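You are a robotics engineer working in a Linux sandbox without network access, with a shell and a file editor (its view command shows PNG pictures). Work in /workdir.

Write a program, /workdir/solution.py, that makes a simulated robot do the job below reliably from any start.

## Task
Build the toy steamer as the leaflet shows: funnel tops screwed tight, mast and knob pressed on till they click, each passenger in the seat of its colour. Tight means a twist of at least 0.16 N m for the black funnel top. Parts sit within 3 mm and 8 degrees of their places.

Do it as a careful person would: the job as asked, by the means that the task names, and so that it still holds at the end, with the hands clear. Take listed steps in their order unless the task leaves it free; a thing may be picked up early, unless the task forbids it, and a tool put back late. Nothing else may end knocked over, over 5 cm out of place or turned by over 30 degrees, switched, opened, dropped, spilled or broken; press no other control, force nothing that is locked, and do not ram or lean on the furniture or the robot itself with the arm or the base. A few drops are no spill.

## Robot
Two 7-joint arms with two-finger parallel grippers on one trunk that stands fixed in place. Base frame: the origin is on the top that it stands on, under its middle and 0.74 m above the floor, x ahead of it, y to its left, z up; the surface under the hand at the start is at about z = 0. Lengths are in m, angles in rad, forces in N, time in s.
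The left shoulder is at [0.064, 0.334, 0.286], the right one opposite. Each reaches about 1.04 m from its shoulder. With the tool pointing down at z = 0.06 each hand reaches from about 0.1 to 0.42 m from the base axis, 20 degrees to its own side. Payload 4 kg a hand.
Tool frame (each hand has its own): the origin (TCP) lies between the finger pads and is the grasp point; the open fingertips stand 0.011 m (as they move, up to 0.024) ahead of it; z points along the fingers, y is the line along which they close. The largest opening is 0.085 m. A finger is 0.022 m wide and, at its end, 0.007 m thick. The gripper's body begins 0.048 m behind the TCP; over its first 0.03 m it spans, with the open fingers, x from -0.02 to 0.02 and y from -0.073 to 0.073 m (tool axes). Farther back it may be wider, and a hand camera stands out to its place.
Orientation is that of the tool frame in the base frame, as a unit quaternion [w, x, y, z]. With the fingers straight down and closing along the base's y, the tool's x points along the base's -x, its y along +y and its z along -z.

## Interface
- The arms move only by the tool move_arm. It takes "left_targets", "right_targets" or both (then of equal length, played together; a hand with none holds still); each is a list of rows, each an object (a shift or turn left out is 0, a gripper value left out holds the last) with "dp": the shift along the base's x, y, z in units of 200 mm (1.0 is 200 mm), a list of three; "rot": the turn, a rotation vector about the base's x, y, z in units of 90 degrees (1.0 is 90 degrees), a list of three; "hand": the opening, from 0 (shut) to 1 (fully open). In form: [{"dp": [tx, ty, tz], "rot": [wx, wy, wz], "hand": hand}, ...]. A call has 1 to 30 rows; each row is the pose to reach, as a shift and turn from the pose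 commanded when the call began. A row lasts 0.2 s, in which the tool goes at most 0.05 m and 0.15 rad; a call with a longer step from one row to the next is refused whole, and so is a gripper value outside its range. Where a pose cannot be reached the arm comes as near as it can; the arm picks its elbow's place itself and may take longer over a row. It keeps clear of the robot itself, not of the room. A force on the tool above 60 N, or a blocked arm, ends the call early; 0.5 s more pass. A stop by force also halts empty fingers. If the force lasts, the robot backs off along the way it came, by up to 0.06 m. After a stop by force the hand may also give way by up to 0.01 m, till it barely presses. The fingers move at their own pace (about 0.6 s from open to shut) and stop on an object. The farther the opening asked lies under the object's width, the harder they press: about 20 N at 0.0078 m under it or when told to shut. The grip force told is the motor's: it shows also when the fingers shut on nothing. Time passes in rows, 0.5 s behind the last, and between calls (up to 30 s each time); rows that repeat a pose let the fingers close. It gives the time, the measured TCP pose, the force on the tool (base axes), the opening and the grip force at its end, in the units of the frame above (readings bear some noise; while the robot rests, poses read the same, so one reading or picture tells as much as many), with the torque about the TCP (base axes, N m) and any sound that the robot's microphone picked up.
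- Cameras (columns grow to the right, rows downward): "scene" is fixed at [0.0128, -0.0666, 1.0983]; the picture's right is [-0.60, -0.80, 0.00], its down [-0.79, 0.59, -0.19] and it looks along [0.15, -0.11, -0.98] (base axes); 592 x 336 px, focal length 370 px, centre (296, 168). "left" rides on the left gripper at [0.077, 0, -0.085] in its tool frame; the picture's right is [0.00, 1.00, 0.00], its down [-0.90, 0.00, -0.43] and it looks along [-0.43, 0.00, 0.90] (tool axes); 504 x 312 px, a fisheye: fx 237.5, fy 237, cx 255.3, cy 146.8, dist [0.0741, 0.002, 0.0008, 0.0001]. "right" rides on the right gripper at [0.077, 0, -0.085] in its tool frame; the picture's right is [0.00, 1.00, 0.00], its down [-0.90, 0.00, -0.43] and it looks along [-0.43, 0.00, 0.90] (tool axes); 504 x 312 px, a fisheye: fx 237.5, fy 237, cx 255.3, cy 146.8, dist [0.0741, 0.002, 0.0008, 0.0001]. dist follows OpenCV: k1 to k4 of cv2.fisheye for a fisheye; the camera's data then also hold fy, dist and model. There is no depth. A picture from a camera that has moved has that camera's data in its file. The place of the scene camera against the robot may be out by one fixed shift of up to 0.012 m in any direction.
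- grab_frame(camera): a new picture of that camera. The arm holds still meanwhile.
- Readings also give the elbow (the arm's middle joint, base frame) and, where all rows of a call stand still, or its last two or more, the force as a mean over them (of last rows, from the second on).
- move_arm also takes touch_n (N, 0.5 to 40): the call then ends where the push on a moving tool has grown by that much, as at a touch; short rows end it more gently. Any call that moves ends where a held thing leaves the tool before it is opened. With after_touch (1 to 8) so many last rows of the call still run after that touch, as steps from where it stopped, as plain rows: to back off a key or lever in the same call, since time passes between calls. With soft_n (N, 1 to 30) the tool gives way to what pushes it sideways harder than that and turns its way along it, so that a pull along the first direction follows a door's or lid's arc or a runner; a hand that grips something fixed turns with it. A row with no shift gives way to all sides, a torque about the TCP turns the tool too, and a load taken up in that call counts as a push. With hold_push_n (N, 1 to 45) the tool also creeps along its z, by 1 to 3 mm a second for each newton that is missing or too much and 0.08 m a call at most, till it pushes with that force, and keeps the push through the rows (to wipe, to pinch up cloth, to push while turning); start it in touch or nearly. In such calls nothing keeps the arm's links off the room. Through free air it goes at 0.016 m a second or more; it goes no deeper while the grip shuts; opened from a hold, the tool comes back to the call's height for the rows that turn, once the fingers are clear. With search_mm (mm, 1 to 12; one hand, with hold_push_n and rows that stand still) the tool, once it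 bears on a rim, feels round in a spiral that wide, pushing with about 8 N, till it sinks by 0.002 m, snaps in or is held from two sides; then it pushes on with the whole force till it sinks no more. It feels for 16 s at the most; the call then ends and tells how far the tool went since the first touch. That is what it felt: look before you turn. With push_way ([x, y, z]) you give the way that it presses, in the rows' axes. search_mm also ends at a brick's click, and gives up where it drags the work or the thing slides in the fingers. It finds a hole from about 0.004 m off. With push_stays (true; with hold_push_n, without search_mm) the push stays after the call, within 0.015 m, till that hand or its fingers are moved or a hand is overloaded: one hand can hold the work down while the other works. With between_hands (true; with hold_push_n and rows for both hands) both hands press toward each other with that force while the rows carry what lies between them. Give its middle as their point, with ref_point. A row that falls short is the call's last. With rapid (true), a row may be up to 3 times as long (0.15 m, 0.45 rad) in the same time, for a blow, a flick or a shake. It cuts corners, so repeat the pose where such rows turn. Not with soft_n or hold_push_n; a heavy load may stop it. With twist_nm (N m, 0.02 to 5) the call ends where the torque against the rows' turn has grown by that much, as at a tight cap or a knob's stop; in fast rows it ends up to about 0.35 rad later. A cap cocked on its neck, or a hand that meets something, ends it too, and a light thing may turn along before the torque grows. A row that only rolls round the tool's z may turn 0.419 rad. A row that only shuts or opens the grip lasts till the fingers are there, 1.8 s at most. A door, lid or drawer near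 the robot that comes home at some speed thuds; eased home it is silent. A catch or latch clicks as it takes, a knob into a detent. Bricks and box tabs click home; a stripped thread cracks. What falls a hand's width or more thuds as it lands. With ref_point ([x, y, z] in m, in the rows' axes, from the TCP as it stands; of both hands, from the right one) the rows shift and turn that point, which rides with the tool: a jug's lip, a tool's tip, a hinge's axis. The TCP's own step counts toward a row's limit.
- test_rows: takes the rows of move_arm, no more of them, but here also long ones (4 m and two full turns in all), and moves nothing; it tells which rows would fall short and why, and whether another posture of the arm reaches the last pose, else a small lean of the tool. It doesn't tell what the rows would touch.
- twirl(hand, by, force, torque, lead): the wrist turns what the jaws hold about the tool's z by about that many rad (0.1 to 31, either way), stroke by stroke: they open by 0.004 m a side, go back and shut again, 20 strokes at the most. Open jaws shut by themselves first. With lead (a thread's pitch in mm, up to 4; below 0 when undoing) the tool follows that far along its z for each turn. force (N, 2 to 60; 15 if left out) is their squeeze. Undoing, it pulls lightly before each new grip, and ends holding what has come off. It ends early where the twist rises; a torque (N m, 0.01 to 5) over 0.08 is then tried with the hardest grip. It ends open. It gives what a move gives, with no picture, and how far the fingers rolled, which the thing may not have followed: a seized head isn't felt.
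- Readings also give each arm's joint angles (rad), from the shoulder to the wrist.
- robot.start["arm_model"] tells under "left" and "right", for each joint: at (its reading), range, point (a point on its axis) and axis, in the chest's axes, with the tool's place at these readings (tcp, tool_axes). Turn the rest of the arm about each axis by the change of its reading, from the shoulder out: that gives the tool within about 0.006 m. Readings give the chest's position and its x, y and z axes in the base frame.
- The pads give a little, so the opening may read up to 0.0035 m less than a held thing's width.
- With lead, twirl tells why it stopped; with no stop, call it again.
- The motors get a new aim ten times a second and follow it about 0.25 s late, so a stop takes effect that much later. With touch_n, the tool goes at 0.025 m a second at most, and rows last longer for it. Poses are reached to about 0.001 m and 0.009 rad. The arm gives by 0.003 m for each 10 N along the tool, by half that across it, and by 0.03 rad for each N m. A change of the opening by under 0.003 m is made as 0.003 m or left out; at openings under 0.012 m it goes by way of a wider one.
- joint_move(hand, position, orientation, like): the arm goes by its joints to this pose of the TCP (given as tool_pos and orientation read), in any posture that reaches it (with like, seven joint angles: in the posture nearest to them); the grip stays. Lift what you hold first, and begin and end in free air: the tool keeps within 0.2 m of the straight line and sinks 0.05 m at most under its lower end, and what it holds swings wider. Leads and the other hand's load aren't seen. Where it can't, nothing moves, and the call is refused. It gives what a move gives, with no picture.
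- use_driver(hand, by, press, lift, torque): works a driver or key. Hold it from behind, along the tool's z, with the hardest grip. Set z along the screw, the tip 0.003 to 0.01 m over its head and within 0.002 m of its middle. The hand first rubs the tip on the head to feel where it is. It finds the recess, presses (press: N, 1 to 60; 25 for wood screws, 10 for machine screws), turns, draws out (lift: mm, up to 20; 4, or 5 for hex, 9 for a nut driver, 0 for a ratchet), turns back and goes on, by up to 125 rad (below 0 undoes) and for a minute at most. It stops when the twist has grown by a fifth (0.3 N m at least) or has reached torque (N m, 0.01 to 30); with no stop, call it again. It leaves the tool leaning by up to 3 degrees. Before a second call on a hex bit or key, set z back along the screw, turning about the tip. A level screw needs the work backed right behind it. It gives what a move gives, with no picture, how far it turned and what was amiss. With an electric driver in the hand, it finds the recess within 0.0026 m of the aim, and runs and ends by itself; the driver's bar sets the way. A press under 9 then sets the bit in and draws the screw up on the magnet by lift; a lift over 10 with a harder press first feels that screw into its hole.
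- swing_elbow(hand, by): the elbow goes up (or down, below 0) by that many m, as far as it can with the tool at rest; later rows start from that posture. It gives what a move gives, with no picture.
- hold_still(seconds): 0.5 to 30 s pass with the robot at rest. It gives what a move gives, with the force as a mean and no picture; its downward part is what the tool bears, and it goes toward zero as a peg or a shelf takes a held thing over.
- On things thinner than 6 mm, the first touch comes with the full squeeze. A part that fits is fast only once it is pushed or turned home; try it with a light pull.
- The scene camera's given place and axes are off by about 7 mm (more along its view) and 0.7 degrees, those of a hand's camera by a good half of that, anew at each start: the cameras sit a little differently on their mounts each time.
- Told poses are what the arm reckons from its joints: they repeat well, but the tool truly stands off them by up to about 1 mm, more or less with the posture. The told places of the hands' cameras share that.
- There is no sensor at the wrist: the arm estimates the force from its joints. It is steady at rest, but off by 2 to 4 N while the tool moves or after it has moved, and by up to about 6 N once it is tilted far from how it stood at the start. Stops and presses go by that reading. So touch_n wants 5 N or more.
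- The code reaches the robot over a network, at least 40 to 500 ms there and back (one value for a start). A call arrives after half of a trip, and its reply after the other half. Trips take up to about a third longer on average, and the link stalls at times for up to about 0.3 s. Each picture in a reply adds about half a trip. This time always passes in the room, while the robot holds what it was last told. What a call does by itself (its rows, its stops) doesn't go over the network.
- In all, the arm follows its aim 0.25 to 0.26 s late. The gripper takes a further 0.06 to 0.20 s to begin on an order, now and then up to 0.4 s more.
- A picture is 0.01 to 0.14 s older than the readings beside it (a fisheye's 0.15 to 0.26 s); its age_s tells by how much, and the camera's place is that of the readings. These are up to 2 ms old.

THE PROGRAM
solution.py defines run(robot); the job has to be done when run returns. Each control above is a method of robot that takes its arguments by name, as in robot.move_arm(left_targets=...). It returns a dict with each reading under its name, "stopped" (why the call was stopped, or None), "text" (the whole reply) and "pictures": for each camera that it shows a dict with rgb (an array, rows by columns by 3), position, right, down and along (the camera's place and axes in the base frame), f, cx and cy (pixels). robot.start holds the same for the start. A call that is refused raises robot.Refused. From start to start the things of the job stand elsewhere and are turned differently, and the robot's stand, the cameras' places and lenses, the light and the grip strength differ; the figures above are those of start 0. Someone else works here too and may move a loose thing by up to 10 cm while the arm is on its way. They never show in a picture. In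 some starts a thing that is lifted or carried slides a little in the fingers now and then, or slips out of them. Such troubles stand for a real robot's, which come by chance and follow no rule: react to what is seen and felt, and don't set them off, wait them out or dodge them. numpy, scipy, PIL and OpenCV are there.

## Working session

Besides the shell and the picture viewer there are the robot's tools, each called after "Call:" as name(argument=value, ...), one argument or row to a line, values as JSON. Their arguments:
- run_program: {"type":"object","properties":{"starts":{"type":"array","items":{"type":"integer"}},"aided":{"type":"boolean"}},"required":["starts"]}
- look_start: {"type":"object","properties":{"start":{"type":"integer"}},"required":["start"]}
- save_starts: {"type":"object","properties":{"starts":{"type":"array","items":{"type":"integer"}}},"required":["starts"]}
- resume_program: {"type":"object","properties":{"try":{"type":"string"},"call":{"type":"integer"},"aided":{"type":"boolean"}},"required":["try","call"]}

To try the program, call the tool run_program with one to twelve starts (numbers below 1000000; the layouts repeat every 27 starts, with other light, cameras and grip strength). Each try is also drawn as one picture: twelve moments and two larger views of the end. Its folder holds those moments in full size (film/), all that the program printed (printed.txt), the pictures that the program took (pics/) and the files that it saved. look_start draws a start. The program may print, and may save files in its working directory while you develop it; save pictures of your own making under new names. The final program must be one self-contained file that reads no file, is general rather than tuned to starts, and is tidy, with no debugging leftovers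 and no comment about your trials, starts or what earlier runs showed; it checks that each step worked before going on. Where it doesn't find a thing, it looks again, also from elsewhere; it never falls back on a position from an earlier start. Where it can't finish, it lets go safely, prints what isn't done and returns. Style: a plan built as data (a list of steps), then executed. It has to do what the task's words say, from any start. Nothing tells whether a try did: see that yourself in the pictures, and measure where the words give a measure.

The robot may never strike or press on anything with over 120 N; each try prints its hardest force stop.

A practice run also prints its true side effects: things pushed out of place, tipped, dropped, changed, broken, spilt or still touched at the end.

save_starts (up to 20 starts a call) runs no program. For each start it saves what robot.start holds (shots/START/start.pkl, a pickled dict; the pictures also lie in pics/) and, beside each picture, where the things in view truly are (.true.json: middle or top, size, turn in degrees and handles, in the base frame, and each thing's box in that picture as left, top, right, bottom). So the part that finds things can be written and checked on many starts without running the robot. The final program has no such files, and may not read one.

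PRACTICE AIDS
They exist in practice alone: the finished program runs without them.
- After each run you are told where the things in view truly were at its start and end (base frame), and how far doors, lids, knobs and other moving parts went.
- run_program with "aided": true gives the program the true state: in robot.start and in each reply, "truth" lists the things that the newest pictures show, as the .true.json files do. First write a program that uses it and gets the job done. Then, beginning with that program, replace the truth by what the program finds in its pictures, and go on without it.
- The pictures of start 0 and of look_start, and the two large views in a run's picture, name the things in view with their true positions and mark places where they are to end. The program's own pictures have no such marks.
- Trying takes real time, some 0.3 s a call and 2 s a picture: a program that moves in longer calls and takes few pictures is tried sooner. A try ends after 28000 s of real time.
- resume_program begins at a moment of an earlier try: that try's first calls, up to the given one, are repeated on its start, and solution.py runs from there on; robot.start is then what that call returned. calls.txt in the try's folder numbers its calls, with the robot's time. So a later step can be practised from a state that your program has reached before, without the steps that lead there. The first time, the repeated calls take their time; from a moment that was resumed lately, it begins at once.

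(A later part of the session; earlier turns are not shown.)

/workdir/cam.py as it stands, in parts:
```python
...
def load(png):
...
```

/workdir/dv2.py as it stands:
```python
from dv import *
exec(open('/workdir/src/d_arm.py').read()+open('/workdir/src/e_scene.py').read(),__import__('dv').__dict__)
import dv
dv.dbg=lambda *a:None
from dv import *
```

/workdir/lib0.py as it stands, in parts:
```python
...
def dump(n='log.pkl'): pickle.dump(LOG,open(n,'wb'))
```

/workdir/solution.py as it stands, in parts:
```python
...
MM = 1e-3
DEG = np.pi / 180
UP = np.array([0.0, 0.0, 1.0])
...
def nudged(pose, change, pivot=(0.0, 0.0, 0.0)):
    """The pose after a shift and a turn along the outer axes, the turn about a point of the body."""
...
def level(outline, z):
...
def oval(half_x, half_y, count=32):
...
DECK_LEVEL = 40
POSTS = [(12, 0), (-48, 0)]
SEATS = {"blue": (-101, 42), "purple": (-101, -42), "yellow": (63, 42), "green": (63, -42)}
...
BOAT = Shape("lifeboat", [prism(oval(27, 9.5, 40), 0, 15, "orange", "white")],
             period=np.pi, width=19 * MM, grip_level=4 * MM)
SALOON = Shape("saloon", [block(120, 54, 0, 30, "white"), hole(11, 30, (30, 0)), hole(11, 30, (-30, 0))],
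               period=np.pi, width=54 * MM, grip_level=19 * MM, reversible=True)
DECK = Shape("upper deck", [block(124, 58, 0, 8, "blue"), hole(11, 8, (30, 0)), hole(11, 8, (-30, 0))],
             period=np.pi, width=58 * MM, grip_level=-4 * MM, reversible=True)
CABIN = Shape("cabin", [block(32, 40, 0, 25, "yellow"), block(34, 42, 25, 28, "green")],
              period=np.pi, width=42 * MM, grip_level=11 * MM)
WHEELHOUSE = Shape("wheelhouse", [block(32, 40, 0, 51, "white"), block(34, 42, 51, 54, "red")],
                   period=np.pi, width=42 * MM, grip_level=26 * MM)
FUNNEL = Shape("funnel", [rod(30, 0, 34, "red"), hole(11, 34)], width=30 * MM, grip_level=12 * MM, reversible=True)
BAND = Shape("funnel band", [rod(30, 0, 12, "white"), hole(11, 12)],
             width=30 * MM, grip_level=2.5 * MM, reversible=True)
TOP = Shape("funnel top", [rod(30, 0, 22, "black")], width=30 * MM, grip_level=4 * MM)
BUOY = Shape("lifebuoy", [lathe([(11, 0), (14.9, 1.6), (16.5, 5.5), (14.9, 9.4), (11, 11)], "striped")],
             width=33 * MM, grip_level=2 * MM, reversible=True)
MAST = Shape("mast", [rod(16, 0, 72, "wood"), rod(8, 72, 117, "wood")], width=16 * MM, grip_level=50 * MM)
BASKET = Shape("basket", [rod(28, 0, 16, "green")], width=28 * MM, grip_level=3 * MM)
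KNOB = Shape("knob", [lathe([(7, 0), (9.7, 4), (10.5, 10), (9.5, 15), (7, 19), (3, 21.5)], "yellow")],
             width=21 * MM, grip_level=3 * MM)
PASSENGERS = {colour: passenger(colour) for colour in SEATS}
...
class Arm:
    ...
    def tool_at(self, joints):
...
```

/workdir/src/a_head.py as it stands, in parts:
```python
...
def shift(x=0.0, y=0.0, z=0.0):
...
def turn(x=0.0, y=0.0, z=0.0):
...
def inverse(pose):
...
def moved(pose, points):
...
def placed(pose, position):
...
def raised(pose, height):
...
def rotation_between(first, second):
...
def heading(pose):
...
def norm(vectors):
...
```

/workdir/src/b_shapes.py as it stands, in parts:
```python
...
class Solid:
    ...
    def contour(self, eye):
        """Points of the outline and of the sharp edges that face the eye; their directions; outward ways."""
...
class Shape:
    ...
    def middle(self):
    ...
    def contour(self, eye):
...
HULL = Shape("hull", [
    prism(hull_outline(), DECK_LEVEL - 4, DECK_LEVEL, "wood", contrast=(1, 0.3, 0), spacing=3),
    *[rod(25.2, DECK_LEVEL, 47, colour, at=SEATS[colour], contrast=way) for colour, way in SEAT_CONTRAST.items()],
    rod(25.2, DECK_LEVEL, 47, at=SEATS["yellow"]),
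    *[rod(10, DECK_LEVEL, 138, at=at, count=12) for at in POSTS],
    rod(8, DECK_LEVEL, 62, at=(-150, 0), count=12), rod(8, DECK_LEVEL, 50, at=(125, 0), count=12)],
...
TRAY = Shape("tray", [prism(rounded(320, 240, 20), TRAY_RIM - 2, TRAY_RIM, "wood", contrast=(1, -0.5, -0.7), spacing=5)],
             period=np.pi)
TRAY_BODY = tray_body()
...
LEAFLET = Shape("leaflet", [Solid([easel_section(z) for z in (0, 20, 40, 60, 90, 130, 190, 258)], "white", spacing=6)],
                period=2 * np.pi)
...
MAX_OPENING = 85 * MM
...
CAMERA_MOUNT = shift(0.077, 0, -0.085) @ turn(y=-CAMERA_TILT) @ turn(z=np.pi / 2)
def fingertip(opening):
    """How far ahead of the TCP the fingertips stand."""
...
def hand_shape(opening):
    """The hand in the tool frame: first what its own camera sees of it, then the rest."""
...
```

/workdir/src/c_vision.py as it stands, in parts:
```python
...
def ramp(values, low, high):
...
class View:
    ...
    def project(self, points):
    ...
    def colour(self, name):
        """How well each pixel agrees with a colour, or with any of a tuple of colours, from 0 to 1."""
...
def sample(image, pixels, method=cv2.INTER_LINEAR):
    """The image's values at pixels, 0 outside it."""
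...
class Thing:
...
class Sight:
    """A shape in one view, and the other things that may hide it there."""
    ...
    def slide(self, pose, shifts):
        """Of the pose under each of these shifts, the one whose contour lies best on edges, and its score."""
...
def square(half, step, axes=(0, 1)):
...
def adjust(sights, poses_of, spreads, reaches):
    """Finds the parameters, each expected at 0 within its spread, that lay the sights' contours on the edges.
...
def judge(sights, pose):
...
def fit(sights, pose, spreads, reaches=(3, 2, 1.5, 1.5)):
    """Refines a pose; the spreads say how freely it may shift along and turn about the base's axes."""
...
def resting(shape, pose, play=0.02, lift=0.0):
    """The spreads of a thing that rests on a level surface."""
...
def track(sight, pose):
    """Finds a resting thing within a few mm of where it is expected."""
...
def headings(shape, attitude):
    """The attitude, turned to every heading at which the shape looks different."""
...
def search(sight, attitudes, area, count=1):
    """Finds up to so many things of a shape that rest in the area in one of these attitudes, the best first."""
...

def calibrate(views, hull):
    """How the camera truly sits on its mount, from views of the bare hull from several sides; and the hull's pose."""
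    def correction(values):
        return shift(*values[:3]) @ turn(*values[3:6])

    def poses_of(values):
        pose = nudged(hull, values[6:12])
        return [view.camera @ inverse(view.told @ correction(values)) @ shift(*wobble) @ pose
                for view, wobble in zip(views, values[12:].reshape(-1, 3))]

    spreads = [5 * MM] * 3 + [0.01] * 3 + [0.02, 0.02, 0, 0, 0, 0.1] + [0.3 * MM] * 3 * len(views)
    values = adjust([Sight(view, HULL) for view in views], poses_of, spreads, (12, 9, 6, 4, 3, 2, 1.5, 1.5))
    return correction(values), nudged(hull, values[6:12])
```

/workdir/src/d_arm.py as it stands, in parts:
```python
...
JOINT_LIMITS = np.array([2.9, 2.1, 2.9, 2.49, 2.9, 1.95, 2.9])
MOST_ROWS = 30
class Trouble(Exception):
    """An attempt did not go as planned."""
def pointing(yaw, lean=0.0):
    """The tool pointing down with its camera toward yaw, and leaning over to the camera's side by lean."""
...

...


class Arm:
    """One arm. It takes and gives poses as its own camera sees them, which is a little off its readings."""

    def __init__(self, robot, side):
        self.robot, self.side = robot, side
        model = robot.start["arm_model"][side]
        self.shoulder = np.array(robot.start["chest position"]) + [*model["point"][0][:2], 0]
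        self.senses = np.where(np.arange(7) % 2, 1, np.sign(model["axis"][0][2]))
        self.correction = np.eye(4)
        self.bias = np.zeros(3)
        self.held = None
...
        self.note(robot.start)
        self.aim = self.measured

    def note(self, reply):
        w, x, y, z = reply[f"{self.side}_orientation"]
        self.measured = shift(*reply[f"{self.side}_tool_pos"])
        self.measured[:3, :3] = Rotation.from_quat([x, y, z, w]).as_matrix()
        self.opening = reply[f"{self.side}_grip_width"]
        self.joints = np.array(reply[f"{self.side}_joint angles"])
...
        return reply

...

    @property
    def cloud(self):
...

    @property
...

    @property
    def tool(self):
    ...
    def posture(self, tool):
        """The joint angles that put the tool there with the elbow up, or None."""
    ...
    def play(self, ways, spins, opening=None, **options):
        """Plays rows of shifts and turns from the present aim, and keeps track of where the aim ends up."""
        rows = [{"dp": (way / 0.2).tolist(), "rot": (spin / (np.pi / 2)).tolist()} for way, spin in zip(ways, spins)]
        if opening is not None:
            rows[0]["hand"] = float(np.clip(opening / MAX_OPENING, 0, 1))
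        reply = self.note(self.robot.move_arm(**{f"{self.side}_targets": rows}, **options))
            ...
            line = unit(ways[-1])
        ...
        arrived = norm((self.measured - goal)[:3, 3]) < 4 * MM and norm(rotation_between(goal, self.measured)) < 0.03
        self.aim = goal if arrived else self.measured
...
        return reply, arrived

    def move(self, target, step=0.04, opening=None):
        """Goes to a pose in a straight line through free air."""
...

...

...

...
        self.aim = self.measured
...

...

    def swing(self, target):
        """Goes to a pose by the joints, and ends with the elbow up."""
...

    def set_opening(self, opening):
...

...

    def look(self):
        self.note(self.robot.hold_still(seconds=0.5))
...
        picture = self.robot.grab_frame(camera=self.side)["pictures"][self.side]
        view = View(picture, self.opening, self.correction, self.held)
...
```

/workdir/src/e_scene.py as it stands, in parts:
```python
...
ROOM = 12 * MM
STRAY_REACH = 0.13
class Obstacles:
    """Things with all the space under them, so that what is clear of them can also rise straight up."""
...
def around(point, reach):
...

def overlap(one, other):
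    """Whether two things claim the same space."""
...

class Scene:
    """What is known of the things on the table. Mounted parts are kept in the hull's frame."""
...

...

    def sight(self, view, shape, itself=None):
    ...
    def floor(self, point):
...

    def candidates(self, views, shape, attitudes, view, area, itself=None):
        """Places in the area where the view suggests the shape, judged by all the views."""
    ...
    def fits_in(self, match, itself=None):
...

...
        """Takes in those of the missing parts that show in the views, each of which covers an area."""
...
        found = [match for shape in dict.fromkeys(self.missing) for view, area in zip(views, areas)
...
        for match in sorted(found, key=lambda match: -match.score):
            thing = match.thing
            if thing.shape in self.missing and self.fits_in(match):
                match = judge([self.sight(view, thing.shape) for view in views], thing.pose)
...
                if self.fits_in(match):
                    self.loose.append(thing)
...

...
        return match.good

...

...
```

```bash
cd /workdir
python - <<'E'
p='src/d_arm.py';s=open(p).read()
s=s.replace('''class Arm:
''','''def viewpoint(target, distance, yaw, lean):
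    """The tool's pose at which its camera sees the target from that far, a little above the picture's middle."""
    camera = pointing(yaw, lean) @ CAMERA_MOUNT
    ray = camera[:3, :3] @ [0, -np.sin(8 * DEG), np.cos(8 * DEG)]
    return shift(*(target - distance * ray - camera[:3, 3])) @ pointing(yaw, lean)


class Arm:
''')
s=s.replace('''        self.held = None
        self.note(robot.start)''','''        self.held = None
        self.clicked = False
        self.note(robot.start)''')
s=s.replace('''        self.joints = np.array(reply[f"{self.side}_joint angles"])
        return reply
''','''        self.joints = np.array(reply[f"{self.side}_joint angles"])
        self.clicked |= any(sound in str(reply.get("heard")) for sound in ("snap", "click"))
        return reply

    def check_grip(self):
        if self.held and self.opening < self.held.shape.width - 6 * MM:
            name, self.held = self.held.shape.name, None
            raise Trouble(f"the {name} slipped out of the fingers")

    @property
    def cloud(self):
        """Points all over the hand and what it holds, in the tool frame."""
        hand = hand_shape(self.opening).cloud
        return np.vstack([hand, moved(self.held.pose, self.held.shape.cloud)]) if self.held else hand

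    @property
    def rest(self):
        """Where the hand waits, out of the other arm's way."""
        side = np.sign(self.shoulder[1])
        return shift(self.shoulder[0] + 0.23, self.shoulder[1] + 0.27 * side, 0.3) @ pointing(50 * DEG * side)
''')
s=s.replace('''        self.aim = goal if arrived else self.measured
        return reply, arrived
''','''        self.aim = goal if arrived else self.measured
        self.check_grip()
        return reply, arrived
''')
s=s.replace('''        self.aim = goal if arrived else self.measured
        if not arrived:
            raise Trouble(f"the {self.side} arm did not get there ({reply['stopped']})")
''','''        self.aim = goal if arrived else self.measured
        self.check_grip()
        if not arrived:
            raise Trouble(f"the {self.side} arm did not get there ({reply['stopped']})")
''')
s=s.replace('''    def swing(self, target):''','''    def rise(self, height, step=0.012):
        self.move(raised(self.tool, height), step)

    def lower(self, depth, force, step=4 * MM):
        """Goes straight down by that much, or till it touches something with that force; tells how far it got."""
        start = self.tool[2, 3]
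        count = min(MOST_ROWS, max(1, int(np.ceil(depth / step))))
        self.play(np.outer(np.arange(1, count + 1) / count, -depth * UP), np.zeros((count, 3)), touch_n=force)
        return start - self.tool[2, 3]

    def feel_down(self, force):
        """Feels round on a rim for the way in."""
        still = [{"dp": [0, 0, 0]}] * 3
        self.note(self.robot.move_arm(**{f"{self.side}_targets": still}, hold_push_n=force, search_mm=3, push_way=[0, 0, -1]))
        self.aim = self.measured
        self.check_grip()

    def twirl(self, angle, torque, lead):
        """Screws in what lies between the jaws; tells whether the twist rose to the torque. The jaws end open."""
        reply = self.note(self.robot.twirl(hand=self.side, by=angle, force=20, torque=torque, lead=lead / MM))
        self.aim, self.held = self.measured, None
        dbg("twirl", reply["stopped"], reply.get("fingers rolled"), reply.get("strokes"), self.tool[:3, 3] * 1000, reply[f"{self.side}_wrist_torque"])  #DBG
        return "twist" in str(reply["stopped"])

    def swing(self, target):''')
s=s.replace('''    def look(self):
        self.note(self.robot.hold_still(seconds=0.5))
''','''    def release(self):
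        width, self.held = self.held.shape.width, None
        self.set_opening(width + 8 * MM)

    def look(self):
        self.note(self.robot.hold_still(seconds=0.5))
        self.check_grip()
''')
open(p,'w').write(s)

p='src/e_scene.py';s=open(p).read()
a=s.index('    def recognise(')
s=s[:a]+'''    def recognise(self, views, areas, rests=lambda shape: [np.eye(4)]):
        """Takes in those of the missing parts that show in the views, each of which covers an area."""
        known = len(self.loose)
        found = [match for shape in dict.fromkeys(self.missing) for view, area in zip(views, areas)
                 for rest in rests(shape) for match in self.candidates(views, shape, headings(shape, rest), view, area)]
        for match in sorted(found, key=lambda match: -match.score):
            thing = match.thing
            if thing.shape in self.missing and self.fits_in(match):
                match = judge([self.sight(view, thing.shape) for view in views], thing.pose)
                dbg("seen", thing.shape.name, thing.position * 1000, thing.pose[2, 2], match, self.fits_in(match))  #DBG
                if self.fits_in(match):
                    self.loose.append(thing)
        if self.missing and len(self.loose) > known:
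            self.recognise(views, areas, rests)

    def follow(self, view, thing):
        """Corrects a loose thing's pose by a view, also where it has been moved; tells whether it shows."""
        shape, sight = thing.shape, self.sight(view, thing.shape, thing)
        match = track(sight, thing.pose)
        if not (match.good and match.score > 1.1):
            rest = raised(placed(thing.pose, 0), -moved(placed(thing.pose, 0), shape.corners)[:, 2].min())
            found = self.candidates([view], shape, headings(shape, rest), view, around(thing.position, STRAY_REACH), thing)
            match = max([match, *(other for other in found if self.fits_in(other, thing))], key=lambda one: one.score)
            dbg("follow", shape.name, (match.thing.position - thing.position) * 1000, match)  #DBG
        if match.good:
            thing.pose = match.thing.pose
        return match.good

    def follow_all(self, view, point):
        """Brings the loose things near a point up to date, as far as the view shows them."""
        for thing in self.loose:
            near = norm((thing.position - point)[:2]) < 1.5 * STRAY_REACH
            if near and self.sight(view, thing.shape, thing).contour(thing.pose)[-1] > 0.7:
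                self.follow(view, thing)

    def follow_hull(self, view, play=None):
        """Corrects the hull's pose by a view, by about that play or freely; tells whether it shows there."""
        sight = self.sight(view, HULL, self.hull)
        pose = self.hull.pose
        match = fit([sight], pose, resting(HULL, pose, play), (5, 3, 2, 1.5, 1.5)) if play else track(sight, pose)
        dbg("hull", (match.thing.position - self.hull.position) * 1000, (heading(match.thing.pose) - heading(pose)) / DEG, match)  #DBG
        if match.good:
            self.hull.pose = match.thing.pose
        return match.good


'''
open(p,'w').write(s)
E
cat > src/f_grips.py <<'E'
# ---------------------------------------------------------------- choosing grips

LEANS = np.arange(-50, 51, 10) * DEG
FINGER_GAPS = (12 * MM, 5 * MM)
RELEASE_GAP = 4 * MM
PAD_DEPTH, PAD_HALF_WIDTH = 7 * MM, 11 * MM


@dataclass
class Grip:
    """How an arm takes a thing and puts it down."""
    arm: Arm
    hold: np.ndarray
    opening: float
    goal: np.ndarray
    cost: float


def hold_on(shape, lean):
    """The tool's pose in the frame of an upright part that it holds across its width."""
    contact = shape.grip_level + PAD_DEPTH * np.cos(lean) + PAD_HALF_WIDTH * abs(np.sin(lean))
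    return shift(z=contact) @ pointing(0, lean) @ shift(z=PAD_DEPTH - fingertip(shape.width))


def symmetries(shape):
    return [turn(z=angle) for angle in np.arange(0, 2 * np.pi - 0.01, shape.period or 15 * DEG)]


def strain(arm, tool, opening, obstacles, shunned=()):
    """How awkward and how cramped a pose of the tool is; inf where the arm can't go there and straight up."""
    postures = [arm.posture(raised(tool, height)) for height in (0, 0.5 * (0.26 - tool[2, 3]), 0.26 - tool[2, 3])]
    if any(posture is None for posture in postures):
        return np.inf
    room = obstacles.room(moved(tool, hand_shape(opening).cloud))
    if room < 1.5 * MM:
        return np.inf
    near_limits = (ramp(np.abs(postures), JOINT_LIMITS - 0.4, JOINT_LIMITS) ** 2).sum(1).max()
    failed = sum(norm(rotation_between(tool, old)) < 25 * DEG and norm((tool - old)[:3, 3]) < 0.05 for old in shunned)
    return (6 * (1 - room / ROOM) ** 2 + (np.arccos(np.clip(-tool[2, 2], -1, 1)) / (30 * DEG)) ** 2
            + 0.05 * postures[0][6] ** 2 + near_limits + failed)


def best_grip(arm, thing, holds, goals, scene, shunned):
    """The easiest of these holds by which the arm can take the thing and put it at one of the goals, or None."""
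    shape, before, after = thing.shape, scene.obstacles(), scene.obstacles(without=thing)
    spins, best = symmetries(shape), None
    for hold in holds:
        takes = [(strain(arm, thing.pose @ spin @ hold, opening, before, shunned), spin, opening)
                 for spin in spins for opening in (min(MAX_OPENING, shape.width + 2 * gap) for gap in FINGER_GAPS)]
        if min(cost for cost, _, _ in takes) >= (best.cost if best else np.inf):
            continue
        puts = [(strain(arm, goal @ spin @ hold, shape.width + 2 * RELEASE_GAP, after, shunned), goal @ spin)
                for goal in goals for spin in spins]
        for (take, spin, opening), (put, goal) in product(takes, puts):
            pose = goal @ inverse(spin)
            turned_round = shape.period and pose[:3, 0] @ thing.pose[:3, 0] < -0.5
            cost = take + put + 4 * turned_round
            if cost < (best.cost if best else np.inf):
                best = Grip(arm, spin @ hold, opening, pose, cost)
    return best


E
python - <<'E'
p='/workdir/src/e_scene.py';s=open(p).read()
s=s.replace('''    def obstacles(self):
        return Obstacles(self.things + [Thing(TRAY_BODY, tray.pose) for tray in self.trays])
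''','''    def obstacles(self, without=None):
        trays = [Thing(TRAY_BODY, tray.pose) for tray in self.trays]
        return Obstacles([thing for thing in self.things + trays if thing is not without])
''')
open(p,'w').write(s)
E
```

```text
(no output)
```

```bash
cd /workdir; python - <<'E'
p='/workdir/src/f_grips.py';s=open(p).read()
s=s.replace('''    """How an arm takes a thing and puts it down."""
    arm: Arm
    hold: np.ndarray
''','''    """How an arm takes a thing, which may count as spun about its axis, and where that hold lets it put it."""
    arm: Arm
    spin: np.ndarray
    hold: np.ndarray
''')
s=s.replace('''            pose = goal @ inverse(spin)
            turned_round = shape.period and pose[:3, 0] @ thing.pose[:3, 0] < -0.5
''','''            turned_round = shape.period and goal[:3, 0] @ (thing.pose @ spin)[:3, 0] < -0.5
''')
s=s.replace("best = Grip(arm, spin @ hold, opening, pose, cost)","best = Grip(arm, spin, hold, opening, goal, cost)")
open(p,'w').write(s)

p='/workdir/src/e_scene.py';s=open(p).read()
s=s.replace('''    def candidates(self,''','''    def find_trays(self, view, area):
        for match in search(self.sight(view, TRAY), headings(TRAY, np.eye(4)), area, 2)[::-1]:
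            if match.score > 1.1:
                self.trays = [tray for tray in self.trays if norm(tray.position - match.thing.position) > 0.2]
                self.trays.append(match.thing)

    def find_leaflet(self, view):
        x, y, _ = self.hull.position
        facing_the_robot = [turn(z=yaw) for yaw in np.arange(-12, 13, 3) * DEG]
        found = search(Sight(view, LEAFLET), facing_the_robot, (x + 0.12, x + 0.5, y - 0.25, y + 0.25))
        self.fixtures += [match.thing for match in found[:1]]
        return bool(found)

    def candidates(self,''')
open(p,'w').write(s)

p='/workdir/src/c_vision.py';s=open(p).read()
s=s.replace('''def calibrate(views, hull):''','''def fit_in_hand(view, held):
    """The pose in the tool frame of the part between the fingers, which may have slid or swung there."""
    shape, sight = held.shape, Sight(view, held.shape, in_hand=True)
    pads = moved(inverse(held.pose), [0, 0, fingertip(view.opening) - 7 * MM])
    twist = 0.004 if shape.period else 0

    def refined(pose, spreads):
        change = adjust([sight], lambda values: [pose @ nudged(np.eye(4), values, pads)], spreads, (3, 2, 1.5, 1.5))
        return judge([sight], pose @ nudged(np.eye(4), change, pads))

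    expected = view.tool @ held.pose
    steady = refined(expected, [1 * MM, 0.4 * MM, 0.1 * MM, 0, 0.003, twist])
    shifts = square(16 * MM, 1 * MM, (0, 2)) @ expected[:3, :3].T
    swung = [expected @ nudged(np.eye(4), [0, 0, 0, 0, pitch, 0], pads) for pitch in np.arange(-40, 41, 5) * DEG]
    starts = sorted((sight.slide(pose, shifts) for pose in swung), key=lambda entry: -entry[1])[:3]
    slid = max((refined(pose, [5 * MM, 0.4 * MM, 5 * MM, 0, 0.1, twist]) for pose in [steady.thing.pose, *(pose for pose, _ in starts)]),
               key=lambda match: match.score)
    for name, m in (("steady", steady), ("slid", slid)):  #DBG
        change = inverse(expected) @ m.thing.pose  #DBG
        dbg("in hand", name, (moved(change, pads) - pads) * 1000, rotation_between(np.eye(4), change) / DEG, m)  #DBG
    best = slid if slid.on_edges > steady.on_edges + 0.08 else steady
    return inverse(view.tool) @ best.thing.pose if best.good else None


def seat_colours(views, hull):
    """Where the seat of each colour is, in the hull's frame."""
    def match(colour, place):
        ring = moved(hull, level(oval(11, 11) + place, 47) * MM)
        return sum(sample(view.colour(colour), view.project(ring)).mean() for view in views)
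    best = max(permutations(SEATS.values()), key=lambda places: sum(map(match, SEATS, places)))
    return dict(zip(SEATS, best))


def calibrate(views, hull):''')
open(p,'w').write(s)
E
cat > src/g_builder.py <<'E'
# ---------------------------------------------------------------- the work

LOOKOUTS = [np.array([x, y, 0]) for x in (0.35, 0.1) for y in (0, -0.28, 0.25, -0.55)]
CALIBRATION_VIEWS = [(0.40, 0, -20), (0.29, -90, -10), (0.29, 180, 10), (0.29, 0, 25), (0.29, 90, -10), (0.22, 0, 0)]
ABOVE_ALL_PARTS = 0.17
HOVER = 5 * MM
SEAT_TOLERANCE = 2.5 * MM
TOUCH = 6
THREAD_PITCH, THREAD_LENGTH = 3 * MM, 8.2 * MM
TIGHT = 0.3
CLICK_TRAVEL = 2.5 * MM


class Builder:
    """Finds the parts and mounts them, with one arm at work and the other at rest."""

    def __init__(self, robot, parts):
        self.arms = [Arm(robot, side) for side in ("left", "right")]
        self.scene = Scene([arm.shoulder for arm in self.arms], parts)
        self.seats = None
        self.shunned = []

    # ---- moving

    def nearest_arms(self, point):
        middle = self.scene.hull.position[1] if self.scene.hull else -np.inf
        return self.arms if point[1] > middle else self.arms[::-1]

    def cross(self, arm, target):
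        """Takes the hand to a pose: straight up, across as low as is safe, and straight down."""
        obstacles, cloud = self.scene.obstacles(), arm.cloud

        def clear(first, last):
            if first is None or last is None:
                return False
            count = 2 + int(np.abs(last - first) @ [0.5, 0.5, 0.3, 0.3, 0.2, 0.3, 0.1] / 0.02)
            return all(obstacles.room(moved(raised(arm.tool_at(joints), -0.02), cloud)) > 0.6 * ROOM
                       for joints in np.linspace(first, last, count))

        lowest = min(arm.tool[2, 3], target[2, 3])
        for height in np.arange(max(lowest, ABOVE_ALL_PARTS if self.scene.missing and not arm.held else 0), 0.42, 0.02):
            start, goal = (raised(pose, max(0, height - pose[2, 3])) for pose in (arm.tool, target))
            lifted = start[2, 3] > arm.tool[2, 3] + MM
            if lifted and clear(arm.posture(start), arm.posture(goal)):
                arm.move(start, 0.025)
            if start[2, 3] < arm.tool[2, 3] + MM and clear(arm.joints, arm.posture(goal)):
                dbg("cross", arm.side, height, goal[:3, 3])  #DBG
                arm.swing(goal)
                if goal[2, 3] > target[2, 3] + MM:
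                    arm.move(target, 0.025)
                return
        raise Trouble(f"the {arm.side} arm has no free way there")

    def park(self, arm):
        if norm((arm.tool - arm.rest)[:3, 3]) > 0.01:
            self.cross(arm, arm.rest)

    def travel(self, arm, target):
        self.park(self.arms[arm is self.arms[0]])
        self.cross(arm, target)

    # ---- looking

    def watch(self, arm, target, distance, yaw, lean=-10 * DEG):
        """A view of the target, from as near to that side and lean as the arm can get."""
        if not arm.held and arm.opening < MAX_OPENING - 5 * MM:
            self.withdraw(arm)
            arm.set_opening(MAX_OPENING)
        obstacles = self.scene.obstacles()
        changes = product(np.arange(-180, 180, 20) * DEG, np.arange(-20, 51, 10) * DEG)
        for aside, over in sorted(changes, key=lambda change: abs(change[0]) + 2 * abs(change[1])):
            tool = viewpoint(target, distance, yaw + aside, lean + over)
            if (tool[2, 3] > ABOVE_ALL_PARTS and arm.posture(tool) is not None
                    and obstacles.room(moved(raised(tool, -0.02), arm.cloud)) >= ROOM):
                self.travel(arm, tool)
                return arm.look()
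        raise Trouble(f"the {arm.side} arm cannot look there")

    def withdraw(self, arm):
        if arm.tool[2, 3] < ABOVE_ALL_PARTS + 0.05:
            arm.rise(ABOVE_ALL_PARTS + 0.05 - arm.tool[2, 3], 0.02)

    def find_hull(self, arm):
        known = [self.scene.hull.position] if self.scene.hull else []
        for spot, yaw in product(known + LOOKOUTS[:3], (0, 90 * DEG)):
            view = self.watch(arm, spot, 0.4, yaw)
            for match in search(Sight(view, HULL), headings(HULL, np.eye(4)), around(spot, 0.25))[:1]:
                self.scene.hull = match.thing
                return
        raise Trouble("the hull is nowhere to be seen")

    def calibrate(self, arm):
        """Learns how the arm's camera sits, from views of the bare hull; gives those views."""
        centre = self.scene.hull.position + DECK_LEVEL * MM * UP
        views = [self.watch(arm, centre, distance, yaw * DEG, lean * DEG) for distance, yaw, lean in CALIBRATION_VIEWS]
        correction, pose = calibrate(views, self.scene.hull.pose)
        for view in views:
            view.camera = view.told @ correction
        marks = [judge([Sight(view, HULL)], pose).on_edges for view in views]
        dbg("calibrated", arm.side, correction[:3, 3] * 1000, rotation_between(np.eye(4), correction) * 1000, pose[:2, 3] * 1000, heading(pose) / DEG, np.array(marks))  #DBG
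        if min(marks) < 0.6:
            raise Trouble("the views of the hull disagree")
        arm.correction, self.scene.hull.pose = correction, pose
        return views

    def views_of(self, spot):
        """Two views of a spot from different sides."""
        arm = self.nearest_arms(spot)[0]
        views = [self.watch(arm, spot, 0.36, 0), self.watch(arm, spot, 0.32, -60 * DEG * np.sign(arm.shoulder[1]))]
        self.scene.find_trays(views[0], around(spot, 0.15))
        return views

    def survey(self):
        """Finds the hull, the leaflet, the trays and the parts, and calibrates both cameras."""
        scene = self.scene
        self.find_hull(self.arms[0])
        views, areas = [], []
        for arm in self.arms:
            of_hull = self.calibrate(arm)
            if not any(thing.shape is LEAFLET for thing in scene.fixtures):
                any(scene.find_leaflet(view) for view in of_hull)
            if len(scene.trays) < 2:
                scene.find_trays(of_hull[0], around(scene.hull.position, 0.45))
            for spot in [tray.position for tray in scene.trays if self.nearest_arms(tray.position)[0] is arm]:
                views += self.views_of(spot)
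                areas += [around(spot, 0.2)] * 2
        self.seats = seat_colours(of_hull, scene.hull.pose)
        dbg("survey", self.seats, [t.position * 1000 for t in scene.trays + scene.fixtures[3:]])  #DBG
        scene.recognise(views, areas)
        self.hunt(scene.hull.position)

    def hunt(self, near):
        """Looks for the missing parts, first around a point and then all over the table."""
        scene = self.scene
        twins = [thing.position for thing in scene.loose if thing.shape in scene.missing]
        for spot in [near * [1, 1, 0]] + sorted(LOOKOUTS, key=lambda spot: norm(spot - [*twins, near][0])):
            if not scene.missing:
                return
            dbg("hunt", spot, [shape.name for shape in scene.missing])  #DBG
            scene.recognise(self.views_of(spot), [around(spot, 0.22)] * 2, rests)

    # ---- taking and mounting

    def choose_grip(self, thing, holds, goals):
        for arm in self.nearest_arms(thing.position):
            grip = best_grip(arm, thing, holds, goals, self.scene, self.shunned)
            if grip:
                for pose in (thing.pose @ grip.spin, grip.goal):  #DBG
                    t = pose @ grip.hold; dbg("grip", arm.side, t[:3, 3] * 1000, "yaw", heading(t) / DEG, "lean", np.arcsin(-t[2, 0]) / DEG, "open", grip.opening * 1000, "cost", grip.cost)  #DBG
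                return grip
        raise Trouble(f"there is no room to take the {thing.shape.name}")

    def take(self, thing, grip):
        """Picks a thing up, after two looks at it on the way down."""
        arm, scene, shape = grip.arm, self.scene, thing.shape
        top = moved(thing.pose, shape.corners)[:, 2].max()
        tips = moved(thing.pose @ grip.spin @ grip.hold, hand_shape(grip.opening).corners)[:, 2].min()
        low = top - tips + 15 * MM

        def tool(height):
            return raised(thing.pose @ grip.spin @ grip.hold, height)

        self.travel(arm, tool(low + 0.07))
        arm.set_opening(grip.opening)
        for height in (low + 0.07, low):
            view, expected = arm.look(), thing.middle
            if not scene.follow(view, thing):
                scene.loose.remove(thing)
                self.hunt(expected)
                raise Trouble(f"the {shape.name} was not where it had been")
            dbg("look", shape.name, (thing.middle - expected) * 1000, judge([scene.sight(view, shape, thing)], thing.pose))  #DBG
            scene.follow_others(view, thing)
            if norm(thing.middle - expected) > 10 * MM or np.isinf(strain(arm, tool(0), grip.opening, scene.obstacles())):
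                raise Trouble(f"the {shape.name} or a thing beside it has been moved")
            arm.move(tool(height), 0.02)
            if height > low:
                arm.move(tool(low), 0.02)
        if arm.lower(low, TOUCH + 2) < low - 2 * MM:
            self.shunned.append(tool(0))
            raise Trouble(f"the fingers met something on their way to the {shape.name}")
        arm.set_opening(0)
        dbg("shut", arm.opening * 1000, (arm.measured - arm.aim)[:3, 3] * 1000)  #DBG
        if abs(arm.opening - shape.width) > 3.5 * MM:
            arm.set_opening(grip.opening)
            raise Trouble(f"the fingers did not close on the {shape.name}")
        scene.loose.remove(thing)
        arm.held = Thing(shape, inverse(grip.hold))
        arm.rise(0.03, 0.01)

    def line_up(self, arm, seat, height, play=None):
        """Looks at the hull and at the part in the hand, and brings the part to that height over its seat."""
        scene, view = self.scene, arm.look()
        if not (play and scene.follow_hull(view, play) or scene.follow_hull(view)):
            self.find_hull(arm)
            raise Trouble("the hull has been moved")
        pose = fit_in_hand(view, arm.held)
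        if pose is None:
            raise Trouble(f"the {arm.held.shape.name} sits badly in the fingers")
        arm.held.pose = pose
        tool = scene.hull.pose @ seat @ inverse(pose)
        if np.isinf(strain(arm, tool, arm.opening, scene.obstacles())):
            raise Trouble(f"the {arm.held.shape.name} cannot be mounted as it is held")
        dbg("line up", (raised(tool, height) - arm.tool)[:3, 3] * 1000, rotation_between(arm.tool, tool) / DEG, (arm.measured - arm.aim)[:3, 3] * 1000)  #DBG
        arm.move(raised(tool, height), 0.01)

    def insert(self, arm, seat, entry, short):
        """Lowers the part onto the peg that ends entry above its seat, till it is that short of the seat."""
        def gap():
            return (arm.tool @ arm.held.pose)[2, 3] - seat[2, 3]

        self.travel(arm, raised(self.scene.hull.pose @ seat @ inverse(arm.held.pose), entry + 0.05))
        self.line_up(arm, seat, entry + 0.05)
        arm.lower(0.05 - HOVER, TOUCH)
        height = entry + HOVER
        for attempt in range(5):
            self.line_up(arm, seat, height, MM)
            arm.lower(gap() - short + 1.5 * MM, TOUCH)
            dbg("lowered", gap() * 1000, (arm.measured - arm.aim)[:3, 3] * 1000)  #DBG
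            if attempt > 1 and gap() > max(short + SEAT_TOLERANCE, entry - 3 * MM):
                arm.feel_down(TOUCH + 2)
                dbg("felt", gap() * 1000)  #DBG
            if gap() < short + SEAT_TOLERANCE:
                return
            arm.rise(HOVER)
            height = gap()
        arm.rise(max(HOVER, entry + 0.02 - gap()))
        raise Trouble(f"the {arm.held.shape.name} did not go on")

    def screw_tight(self, arm, part):
        """Runs the top down its thread and tightens it."""
        hold = inverse(arm.held.pose)
        tight = arm.twirl(2 * np.pi * THREAD_LENGTH / THREAD_PITCH - 3, TIGHT, THREAD_PITCH)
        for _ in range(3):
            arm.rise((part.pose @ hold)[2, 3] + 2 * MM - arm.tool[2, 3])
            before, tight = tight, arm.twirl(2 * np.pi, TIGHT, THREAD_PITCH)
            if before and tight:
                break

    def press(self, arm, part, force):
        """Presses on a mounted part with the fingertips, which straddle a post if one runs through it."""
        top = part.position[2] + part.shape.height
        opening = 14 * MM if part.shape.reversible else 0
        arm.set_opening(opening)
        position = [*(self.scene.hull.pose @ part.pose)[:2, 3], top + fingertip(opening) + 0.015]
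        arm.move(placed(arm.tool, position), 0.02)
        arm.lower(0.015 + force * 0.4 * MM, force, MM)
        arm.rise(0.03)

    def standing(self, arm, part):
        """How far above its seat a mounted part shows, or None if it does not show there."""
        scene, view = self.scene, arm.look()
        scene.follow_hull(view, MM)
        sight, seat = scene.sight(view, part.shape), scene.hull.pose @ part.pose
        pose, _ = sight.slide(seat, np.outer(np.arange(-2, 20), MM * UP))
        match = fit([sight], pose, resting(part.shape, pose, 0.1 * MM, 5 * MM))
        dbg("standing", (match.thing.pose - seat)[:3, 3] * 1000, match)  #DBG
        return (match.thing.pose - seat)[2, 3] if match.good else None

    def mount(self, step):
        """Does one step of the plan and checks it."""
        scene, shape = self.scene, step.part
        if not any(thing.shape is shape for thing in scene.loose):
            self.hunt(scene.hull.position)
        choices = [thing for thing in scene.loose if thing.shape is shape]
        if not choices:
            raise Trouble(f"the {shape.name} is nowhere to be seen")
        thing = min(choices, key=lambda thing: norm(thing.position - scene.hull.position))
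        place = shift(*np.array([*step.place, step.level]) * MM)
        grip = self.choose_grip(thing, [hold_on(shape, lean) for lean in sorted(LEANS, key=abs)
                                        if step.finish != "screw" or abs(lean) < DEG], [scene.hull.pose @ place])
        arm, part = grip.arm, Thing(shape, inverse(scene.hull.pose) @ grip.goal)
        self.take(thing, grip)
        arm.clicked = False
        self.insert(arm, part.pose, (step.entry - step.level) * MM, {"screw": THREAD_LENGTH, "click": CLICK_TRAVEL}.get(step.finish, 0))
        if step.finish == "screw":
            self.screw_tight(arm, part)
        else:
            if step.finish == "click" and not arm.clicked:
                arm.lower(10 * MM, 25, MM)
                dbg("pushed", arm.clicked)  #DBG
            arm.release()
        arm.rise(shape.height - shape.grip_level + 0.025)
        if step.finish == "click" and not arm.clicked:
            self.press(arm, part, 40)
            dbg("pressed", arm.clicked)  #DBG
        height = self.standing(arm, part)
        if height is not None and height > SEAT_TOLERANCE and not step.finish:
            self.press(arm, part, 12)
            height = self.standing(arm, part)
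        if height is None or height > SEAT_TOLERANCE:
            dbg("NOT CONFIRMED")  #DBG
        scene.mounted.append(part)

    def recover(self):
        """Leaves both hands empty and clear of the table."""
        for arm in self.arms:
            if arm.held:
                self.withdraw(arm)
                self.put_down(arm)
            self.withdraw(arm)

    def put_down(self, arm):
        """Stands the part in the hand on the nearest free spot."""
        scene, shape, obstacles = self.scene, arm.held.shape, self.scene.obstacles()
        for pose in scene.free_poses(shape, np.eye(4), arm.tool[:3, 3]):
            tools = [pose @ turn(z=yaw) @ inverse(arm.held.pose) for yaw in np.arange(0, 360, 30) * DEG]
            strains = [strain(arm, tool, shape.width + 2 * RELEASE_GAP, obstacles) for tool in tools]
            if np.isfinite(min(strains)):
                return self.set_down(arm, tools[np.argmin(strains)])
        raise Trouble(f"there is no free spot for the {shape.name}")

    def set_down(self, arm, tool):
        self.travel(arm, raised(tool, 0.04))
        arm.lower(0.04 + 3 * MM, TOUCH)
        thing = Thing(arm.held.shape, tool @ arm.held.pose)
        arm.release()
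        self.scene.loose.append(thing)
        arm.rise(thing.shape.height + 0.02)


E
cat > src/h_plan.py <<'E'
# ---------------------------------------------------------------- the plan

ATTEMPTS = 6


@dataclass
class Step:
    """Mount a part at a place on the hull (mm toward the bow and to port), with its foot at a level (mm).

    It goes onto a peg or into a seat that ends at the entry level, and may be screwed tight or pressed till it clicks.
    """
    part: Shape
    place: tuple
    level: float
    entry: float
    finish: str = ""


def leaflet_plan(seats):
    midships, mast = (-18, 0), (125, 0)
    return [*(Step(BOAT, (-18, side), DECK_LEVEL, 47) for side in (44, -44)),
            Step(SALOON, midships, DECK_LEVEL, 138),
            Step(DECK, midships, 70, 138),
            Step(CABIN, (-104, 0), DECK_LEVEL, 50),
            Step(WHEELHOUSE, (68, 0), DECK_LEVEL, 50),
            *(Step(FUNNEL, post, 78, 138) for post in POSTS),
            *(Step(BAND, post, 112, 138) for post in POSTS),
            *(Step(TOP, post, 124, 138, "screw") for post in POSTS),
            Step(BUOY, (-150, 0), DECK_LEVEL, 62),
            Step(MAST, mast, DECK_LEVEL, 50, "click"),
            Step(BASKET, mast, 112, 157),
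            Step(KNOB, mast, 149.7, 157, "click"),
            *(Step(PASSENGERS[colour], place, DECK_LEVEL, 47) for colour, place in seats.items())]


def persist(builder, work, *arguments):
    """Tries a piece of work a few times, with the hands emptied in between; tells whether it got done."""
    builder.shunned.clear()
    for attempt in range(ATTEMPTS + 1):
        try:
            if attempt:
                builder.recover()
            if attempt < ATTEMPTS:
                work(*arguments)
                return True
        except Trouble as trouble:
            print(f"Trouble: {trouble}.")
            dbg("TROUBLE", trouble)  #DBG
    return False


def run(robot):
    builder = Builder(robot, [step.part for step in leaflet_plan(SEATS)])
    ready = persist(builder, builder.survey)
    plan = leaflet_plan(builder.seats or SEATS)
    while ready and plan:
        dbg("=====", plan[0].part.name, plan[0].place)  #DBG
        if not persist(builder, builder.mount, plan[0]):
            break
        plan.pop(0)
    for arm in builder.arms:
        persist(builder, builder.park, arm)
    print("Not mounted: " + ", ".join(step.part.name for step in plan) if plan else "The steamer is built.")
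E
python - <<'E'
p='/workdir/src/e_scene.py';s=open(p).read()
a=s.index('    def follow_all(');b=s.index('    def follow_hull(')
s=s[:a]+'''    def follow_others(self, view, target):
        """Brings the loose things around a target up to date, as far as the view shows them."""
        for thing in self.loose:
            near = thing is not target and norm((thing.position - target.position)[:2]) < 1.5 * STRAY_REACH
            if near and self.sight(view, thing.shape, thing).contour(thing.pose)[-1] > 0.7:
                self.follow(view, thing)

'''+s[b:]
s=s.rstrip('\n')+'''

    def free_poses(self, shape, attitude, near):
        """Poses among the things at which a part would rest with room for the fingers, the nearest first."""
        obstacles, sides = self.obstacles(), [thing.position[1] for thing in [self.hull, *self.trays]]
        disc = square(0.1, 5 * MM)
        disc = disc[norm(disc) < norm(moved(attitude, shape.corners - shape.middle)[:, :2]).max() + 0.02]
        spots = product(np.arange(0.12, 0.48, 0.02), np.arange(min(sides) - 0.08, max(sides) + 0.08, 0.02))
        for spot in sorted(spots, key=lambda spot: norm(spot - near[:2])):
            pose = shift(*spot, self.floor(spot))
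            if obstacles.room(moved(raised(pose, 3 * MM), disc)) >= ROOM:
                yield pose @ attitude


'''
s=s.replace('''def overlap(one, other):''','''def rests(shape):
    """The ways in which a part can rest on a level floor, with its middle over the origin."""
    ways = [np.eye(4), turn(y=np.pi / 2)] + [turn(x=np.pi / 2)] * bool(shape.period) + [turn(y=np.pi)] * (not shape.reversible)
    return [shift(*-moved(way, shape.middle)[:2], -moved(way, shape.corners)[:, 2].min()) @ way for way in ways]


def overlap(one, other):''')
open(p,'w').write(s)
E
cat > devtail.py <<'E'


class _Recorder:
    def __init__(self, robot):
        self._robot, self.start, self.Refused = robot, robot.start, robot.Refused
        self.log = [("start", {}, robot.start)]

    def __getattr__(self, name):
        def call(**kwargs):
            try:
                reply = getattr(self._robot, name)(**kwargs)
            except self.Refused as refusal:
                self.log.append((name, kwargs, str(refusal)))
                dbg("REFUSED", name, str(refusal)[:300])
                raise
            self.log.append((name, kwargs, {**reply, "pictures": {k: {a: b for a, b in p.items() if a != "rgb"}
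                                                                  for k, p in reply.get("pictures", {}).items()}}))
            if reply.get("heard") or reply.get("stopped"):
                dbg("  >>", name, reply.get("heard"), str(reply.get("stopped"))[:110])
            return reply
        return call


_LINES = []


def dbg(*items):
    def text(x):
        if isinstance(x, Match):
            return f"[{x.shown:.2f} e{x.on_edges:.2f} c{x.in_colour:.2f}]"
        return f"{x:.2f}" if isinstance(x, (float, np.floating)) else str(x)
    _LINES.append(f"{len(REC.log) - 1:4d} " + " ".join(map(text, items)))


_plain_run = run


def run(robot):
    import pickle, time, traceback
    global REC
    REC = _Recorder(robot)
    np.set_printoptions(precision=2, suppress=True, linewidth=200)
    began = time.time(), time.process_time()
    try:
        _plain_run(REC)
    except Exception:
        traceback.print_exc(limit=-3, file=__import__("sys").stdout)
    finally:
        pickle.dump(REC.log, open("log.pkl", "wb"))
        open("dbg.txt", "w").write("\n".join(_LINES) + "\n")
        print(f"{len(REC.log)} calls, {time.time() - began[0]:.0f} s, cpu {time.process_time() - began[1]:.0f} s")
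E
cat > build.sh <<'E'
#!/bin/bash
# build.sh dev|final
cd /workdir
if [ "$1" = final ]; then cat src/*.py | grep -v '#DBG' > solution.py; else cat src/*.py devtail.py > solution.py; fi
python -c "import ast;ast.parse(open('solution.py').read())" && wc -l solution.py
E
chmod +x build.sh; ./build.sh dev
cat > t10.py <<'E'
import sys,time,pickle,numpy as np
exec(open('solution.py').read())
class R: start=pickle.load(open('shots/25/start.pkl','rb'));Refused=Exception
REC=_Recorder(R);np.set_printoptions(precision=1,suppress=True,linewidth=200)
plan=leaflet_plan(SEATS);B=Builder(R,[s.part for s in plan]);S=B.scene
NOM=[(BOAT,.292,.124),(BOAT,.292,.207),(SALOON,.455,.195),(DECK,.37,.195),(CABIN,.292,.277),(FUNNEL,.225,.195),(FUNNEL,*eval(sys.argv[1])),(BUOY,.225,.123),
 (WHEELHOUSE,.452,-.423),(BAND,.378,-.423),(BAND,.304,-.423),(TOP,.452,-.495),(TOP,.378,-.495),(KNOB,.304,-.495),(MAST,.452,-.567),(BASKET,.378,-.567),
 (PASSENGERS['green'],.304,-.567),(PASSENGERS['yellow'],.23,-.423),(PASSENGERS['purple'],.23,-.495),(PASSENGERS['blue'],.23,-.567)]
S.hull=Thing(HULL,shift(.3,-.15)@turn(z=-np.pi/2));S.trays=[Thing(TRAY,shift(.34,.195)),Thing(TRAY,shift(.34,-.495))];S.fixtures.append(Thing(LEAFLET,shift(.569,-.15)))
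S.loose=[Thing(sh,shift(x,y,0.013 if sh is DECK else S.floor((x,y)))@turn(z=-np.pi/2)) for sh,x,y in NOM]
print(len(hand_shape(0.05).cloud))
for step in plan:
    shape=step.part;t0=time.time()
    thing=min([t for t in S.loose if t.shape is shape],key=lambda t:norm(t.position-S.hull.position))
    place=shift(*np.array([*step.place,step.level])*MM)
    g=B.choose_grip(thing,[hold_on(shape,l) for l in sorted(LEANS,key=abs) if step.finish!='screw' or abs(l)<DEG],[S.hull.pose@place])
    r1=S.obstacles().room(moved(thing.pose@g.spin@g.hold,hand_shape(g.opening).cloud));S.loose.remove(thing)
    r2=S.obstacles().room(moved(g.goal@g.hold,hand_shape(shape.width+0.008).cloud))
    S.mounted.append(Thing(shape,inverse(S.hull.pose)@g.goal))
    print(f'{shape.name:17s}',_LINES[-2][10:],'|',_LINES[-1].split('yaw')[1][:8],f'room {r1*1000:.1f} {r2*1000:.1f} {time.time()-t0:.1f}s')
E
python t10.py "(.072,.225)"
```

```text
1622 solution.py
3990
lifeboat          left [292.  124.   33.9] yaw -90.00 lean -0.00 open 43.00 cost 2.05 |  -90.00  room 12.0 5.6 0.1s
lifeboat          right [292.  207.   33.9] yaw 90.00 lean -0.00 open 43.00 cost 2.25 |  90.00 l room 12.0 5.6 0.1s
saloon            left [455.  195.   44.6] yaw -90.00 lean -0.00 open 78.00 cost 0.97 |  -90.00  room 12.0 7.4 0.1s
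upper deck        left [370.  195.   28.8] yaw -90.00 lean -0.00 open 82.00 cost 1.68 |  -90.00  room 12.0 6.0 0.1s
cabin             left [292.  274.3  40.3] yaw 90.00 lean -10.00 open 66.00 cost 2.36 |  90.00 l room 12.0 9.5 0.0s
wheelhouse        right [ 452.  -420.3   55.3] yaw 90.00 lean 10.00 open 66.00 cost 0.64 |  90.00 l room 12.0 11.9 0.0s
funnel            left [227.1 192.9  42.7] yaw -45.00 lean 10.00 open 54.00 cost 0.95 |  -105.00 room 12.0 12.0 0.2s
funnel            left [ 74.2 216.7  38.5] yaw -75.00 lean 30.00 open 54.00 cost 2.83 |  15.00 l room 12.0 12.0 0.1s
funnel band       right [ 305.5 -425.6   33.2] yaw -60.00 lean 10.00 open 54.00 cost 0.54 |  30.00 l room 12.0 12.0 0.2s
funnel band       right [ 378.  -423.    31.7] yaw -60.00 lean -0.00 open 54.00 cost 0.17 |  45.00 l room 12.0 12.0 0.3s
funnel top        right [ 378.  -495.    35.2] yaw -15.00 lean -0.00 open 54.00 cost 0.12 |  30.00 l room 12.0 12.0 0.1s
funnel top        right [ 452.  -495.    35.2] yaw -45.00 lean -0.00 open 54.00 cost 0.11 |  45.00 l room 10.4 12.0 0.1s
lifebuoy          left [229.1 118.9  33.2] yaw -45.00 lean 20.00 open 57.00 cost 1.57 |  75.00 l room 8.7 10.4 0.3s
mast              right [ 454.7 -568.6   81.5] yaw -30.00 lean 10.00 open 40.00 cost 0.40 |  15.00 l room 11.3 12.0 0.3s
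basket            right [ 380.1 -569.1   34. ] yaw -45.00 lean 10.00 open 51.00 cost 0.32 |  15.00 l room 12.0 12.0 0.3s
knob              right [ 306.2 -497.2   34.4] yaw -45.00 lean 10.00 open 45.00 cost 0.48 |  15.00 l room 11.2 10.0 0.3s
blue passenger    right [ 230.  -570.1   45.5] yaw -90.00 lean 10.00 open 42.00 cost 2.53 |  15.00 l room 12.0 4.7 0.4s
purple passenger  right [ 233.1 -495.    45.5] yaw 0.00 lean 10.00 open 42.00 cost 3.19 |  165.00  room 12.0 4.7 0.3s
yellow passenger  right [ 233.  -423.8   45.5] yaw -15.00 lean 10.00 open 42.00 cost 3.85 |  -15.00  room 8.8 4.7 0.2sTraceback (most recent call last):
  File "/workdir/t10.py", line 16, in <module>
    g=B.choose_grip(thing,[hold_on(shape,l) for l in sorted(LEANS,key=abs) if step.finish!='screw' or abs(l)<DEG],[S.hull.pose@place])
  File "<string>", line 1339, in choose_grip
Trouble: there is no room to take the green passenger
```

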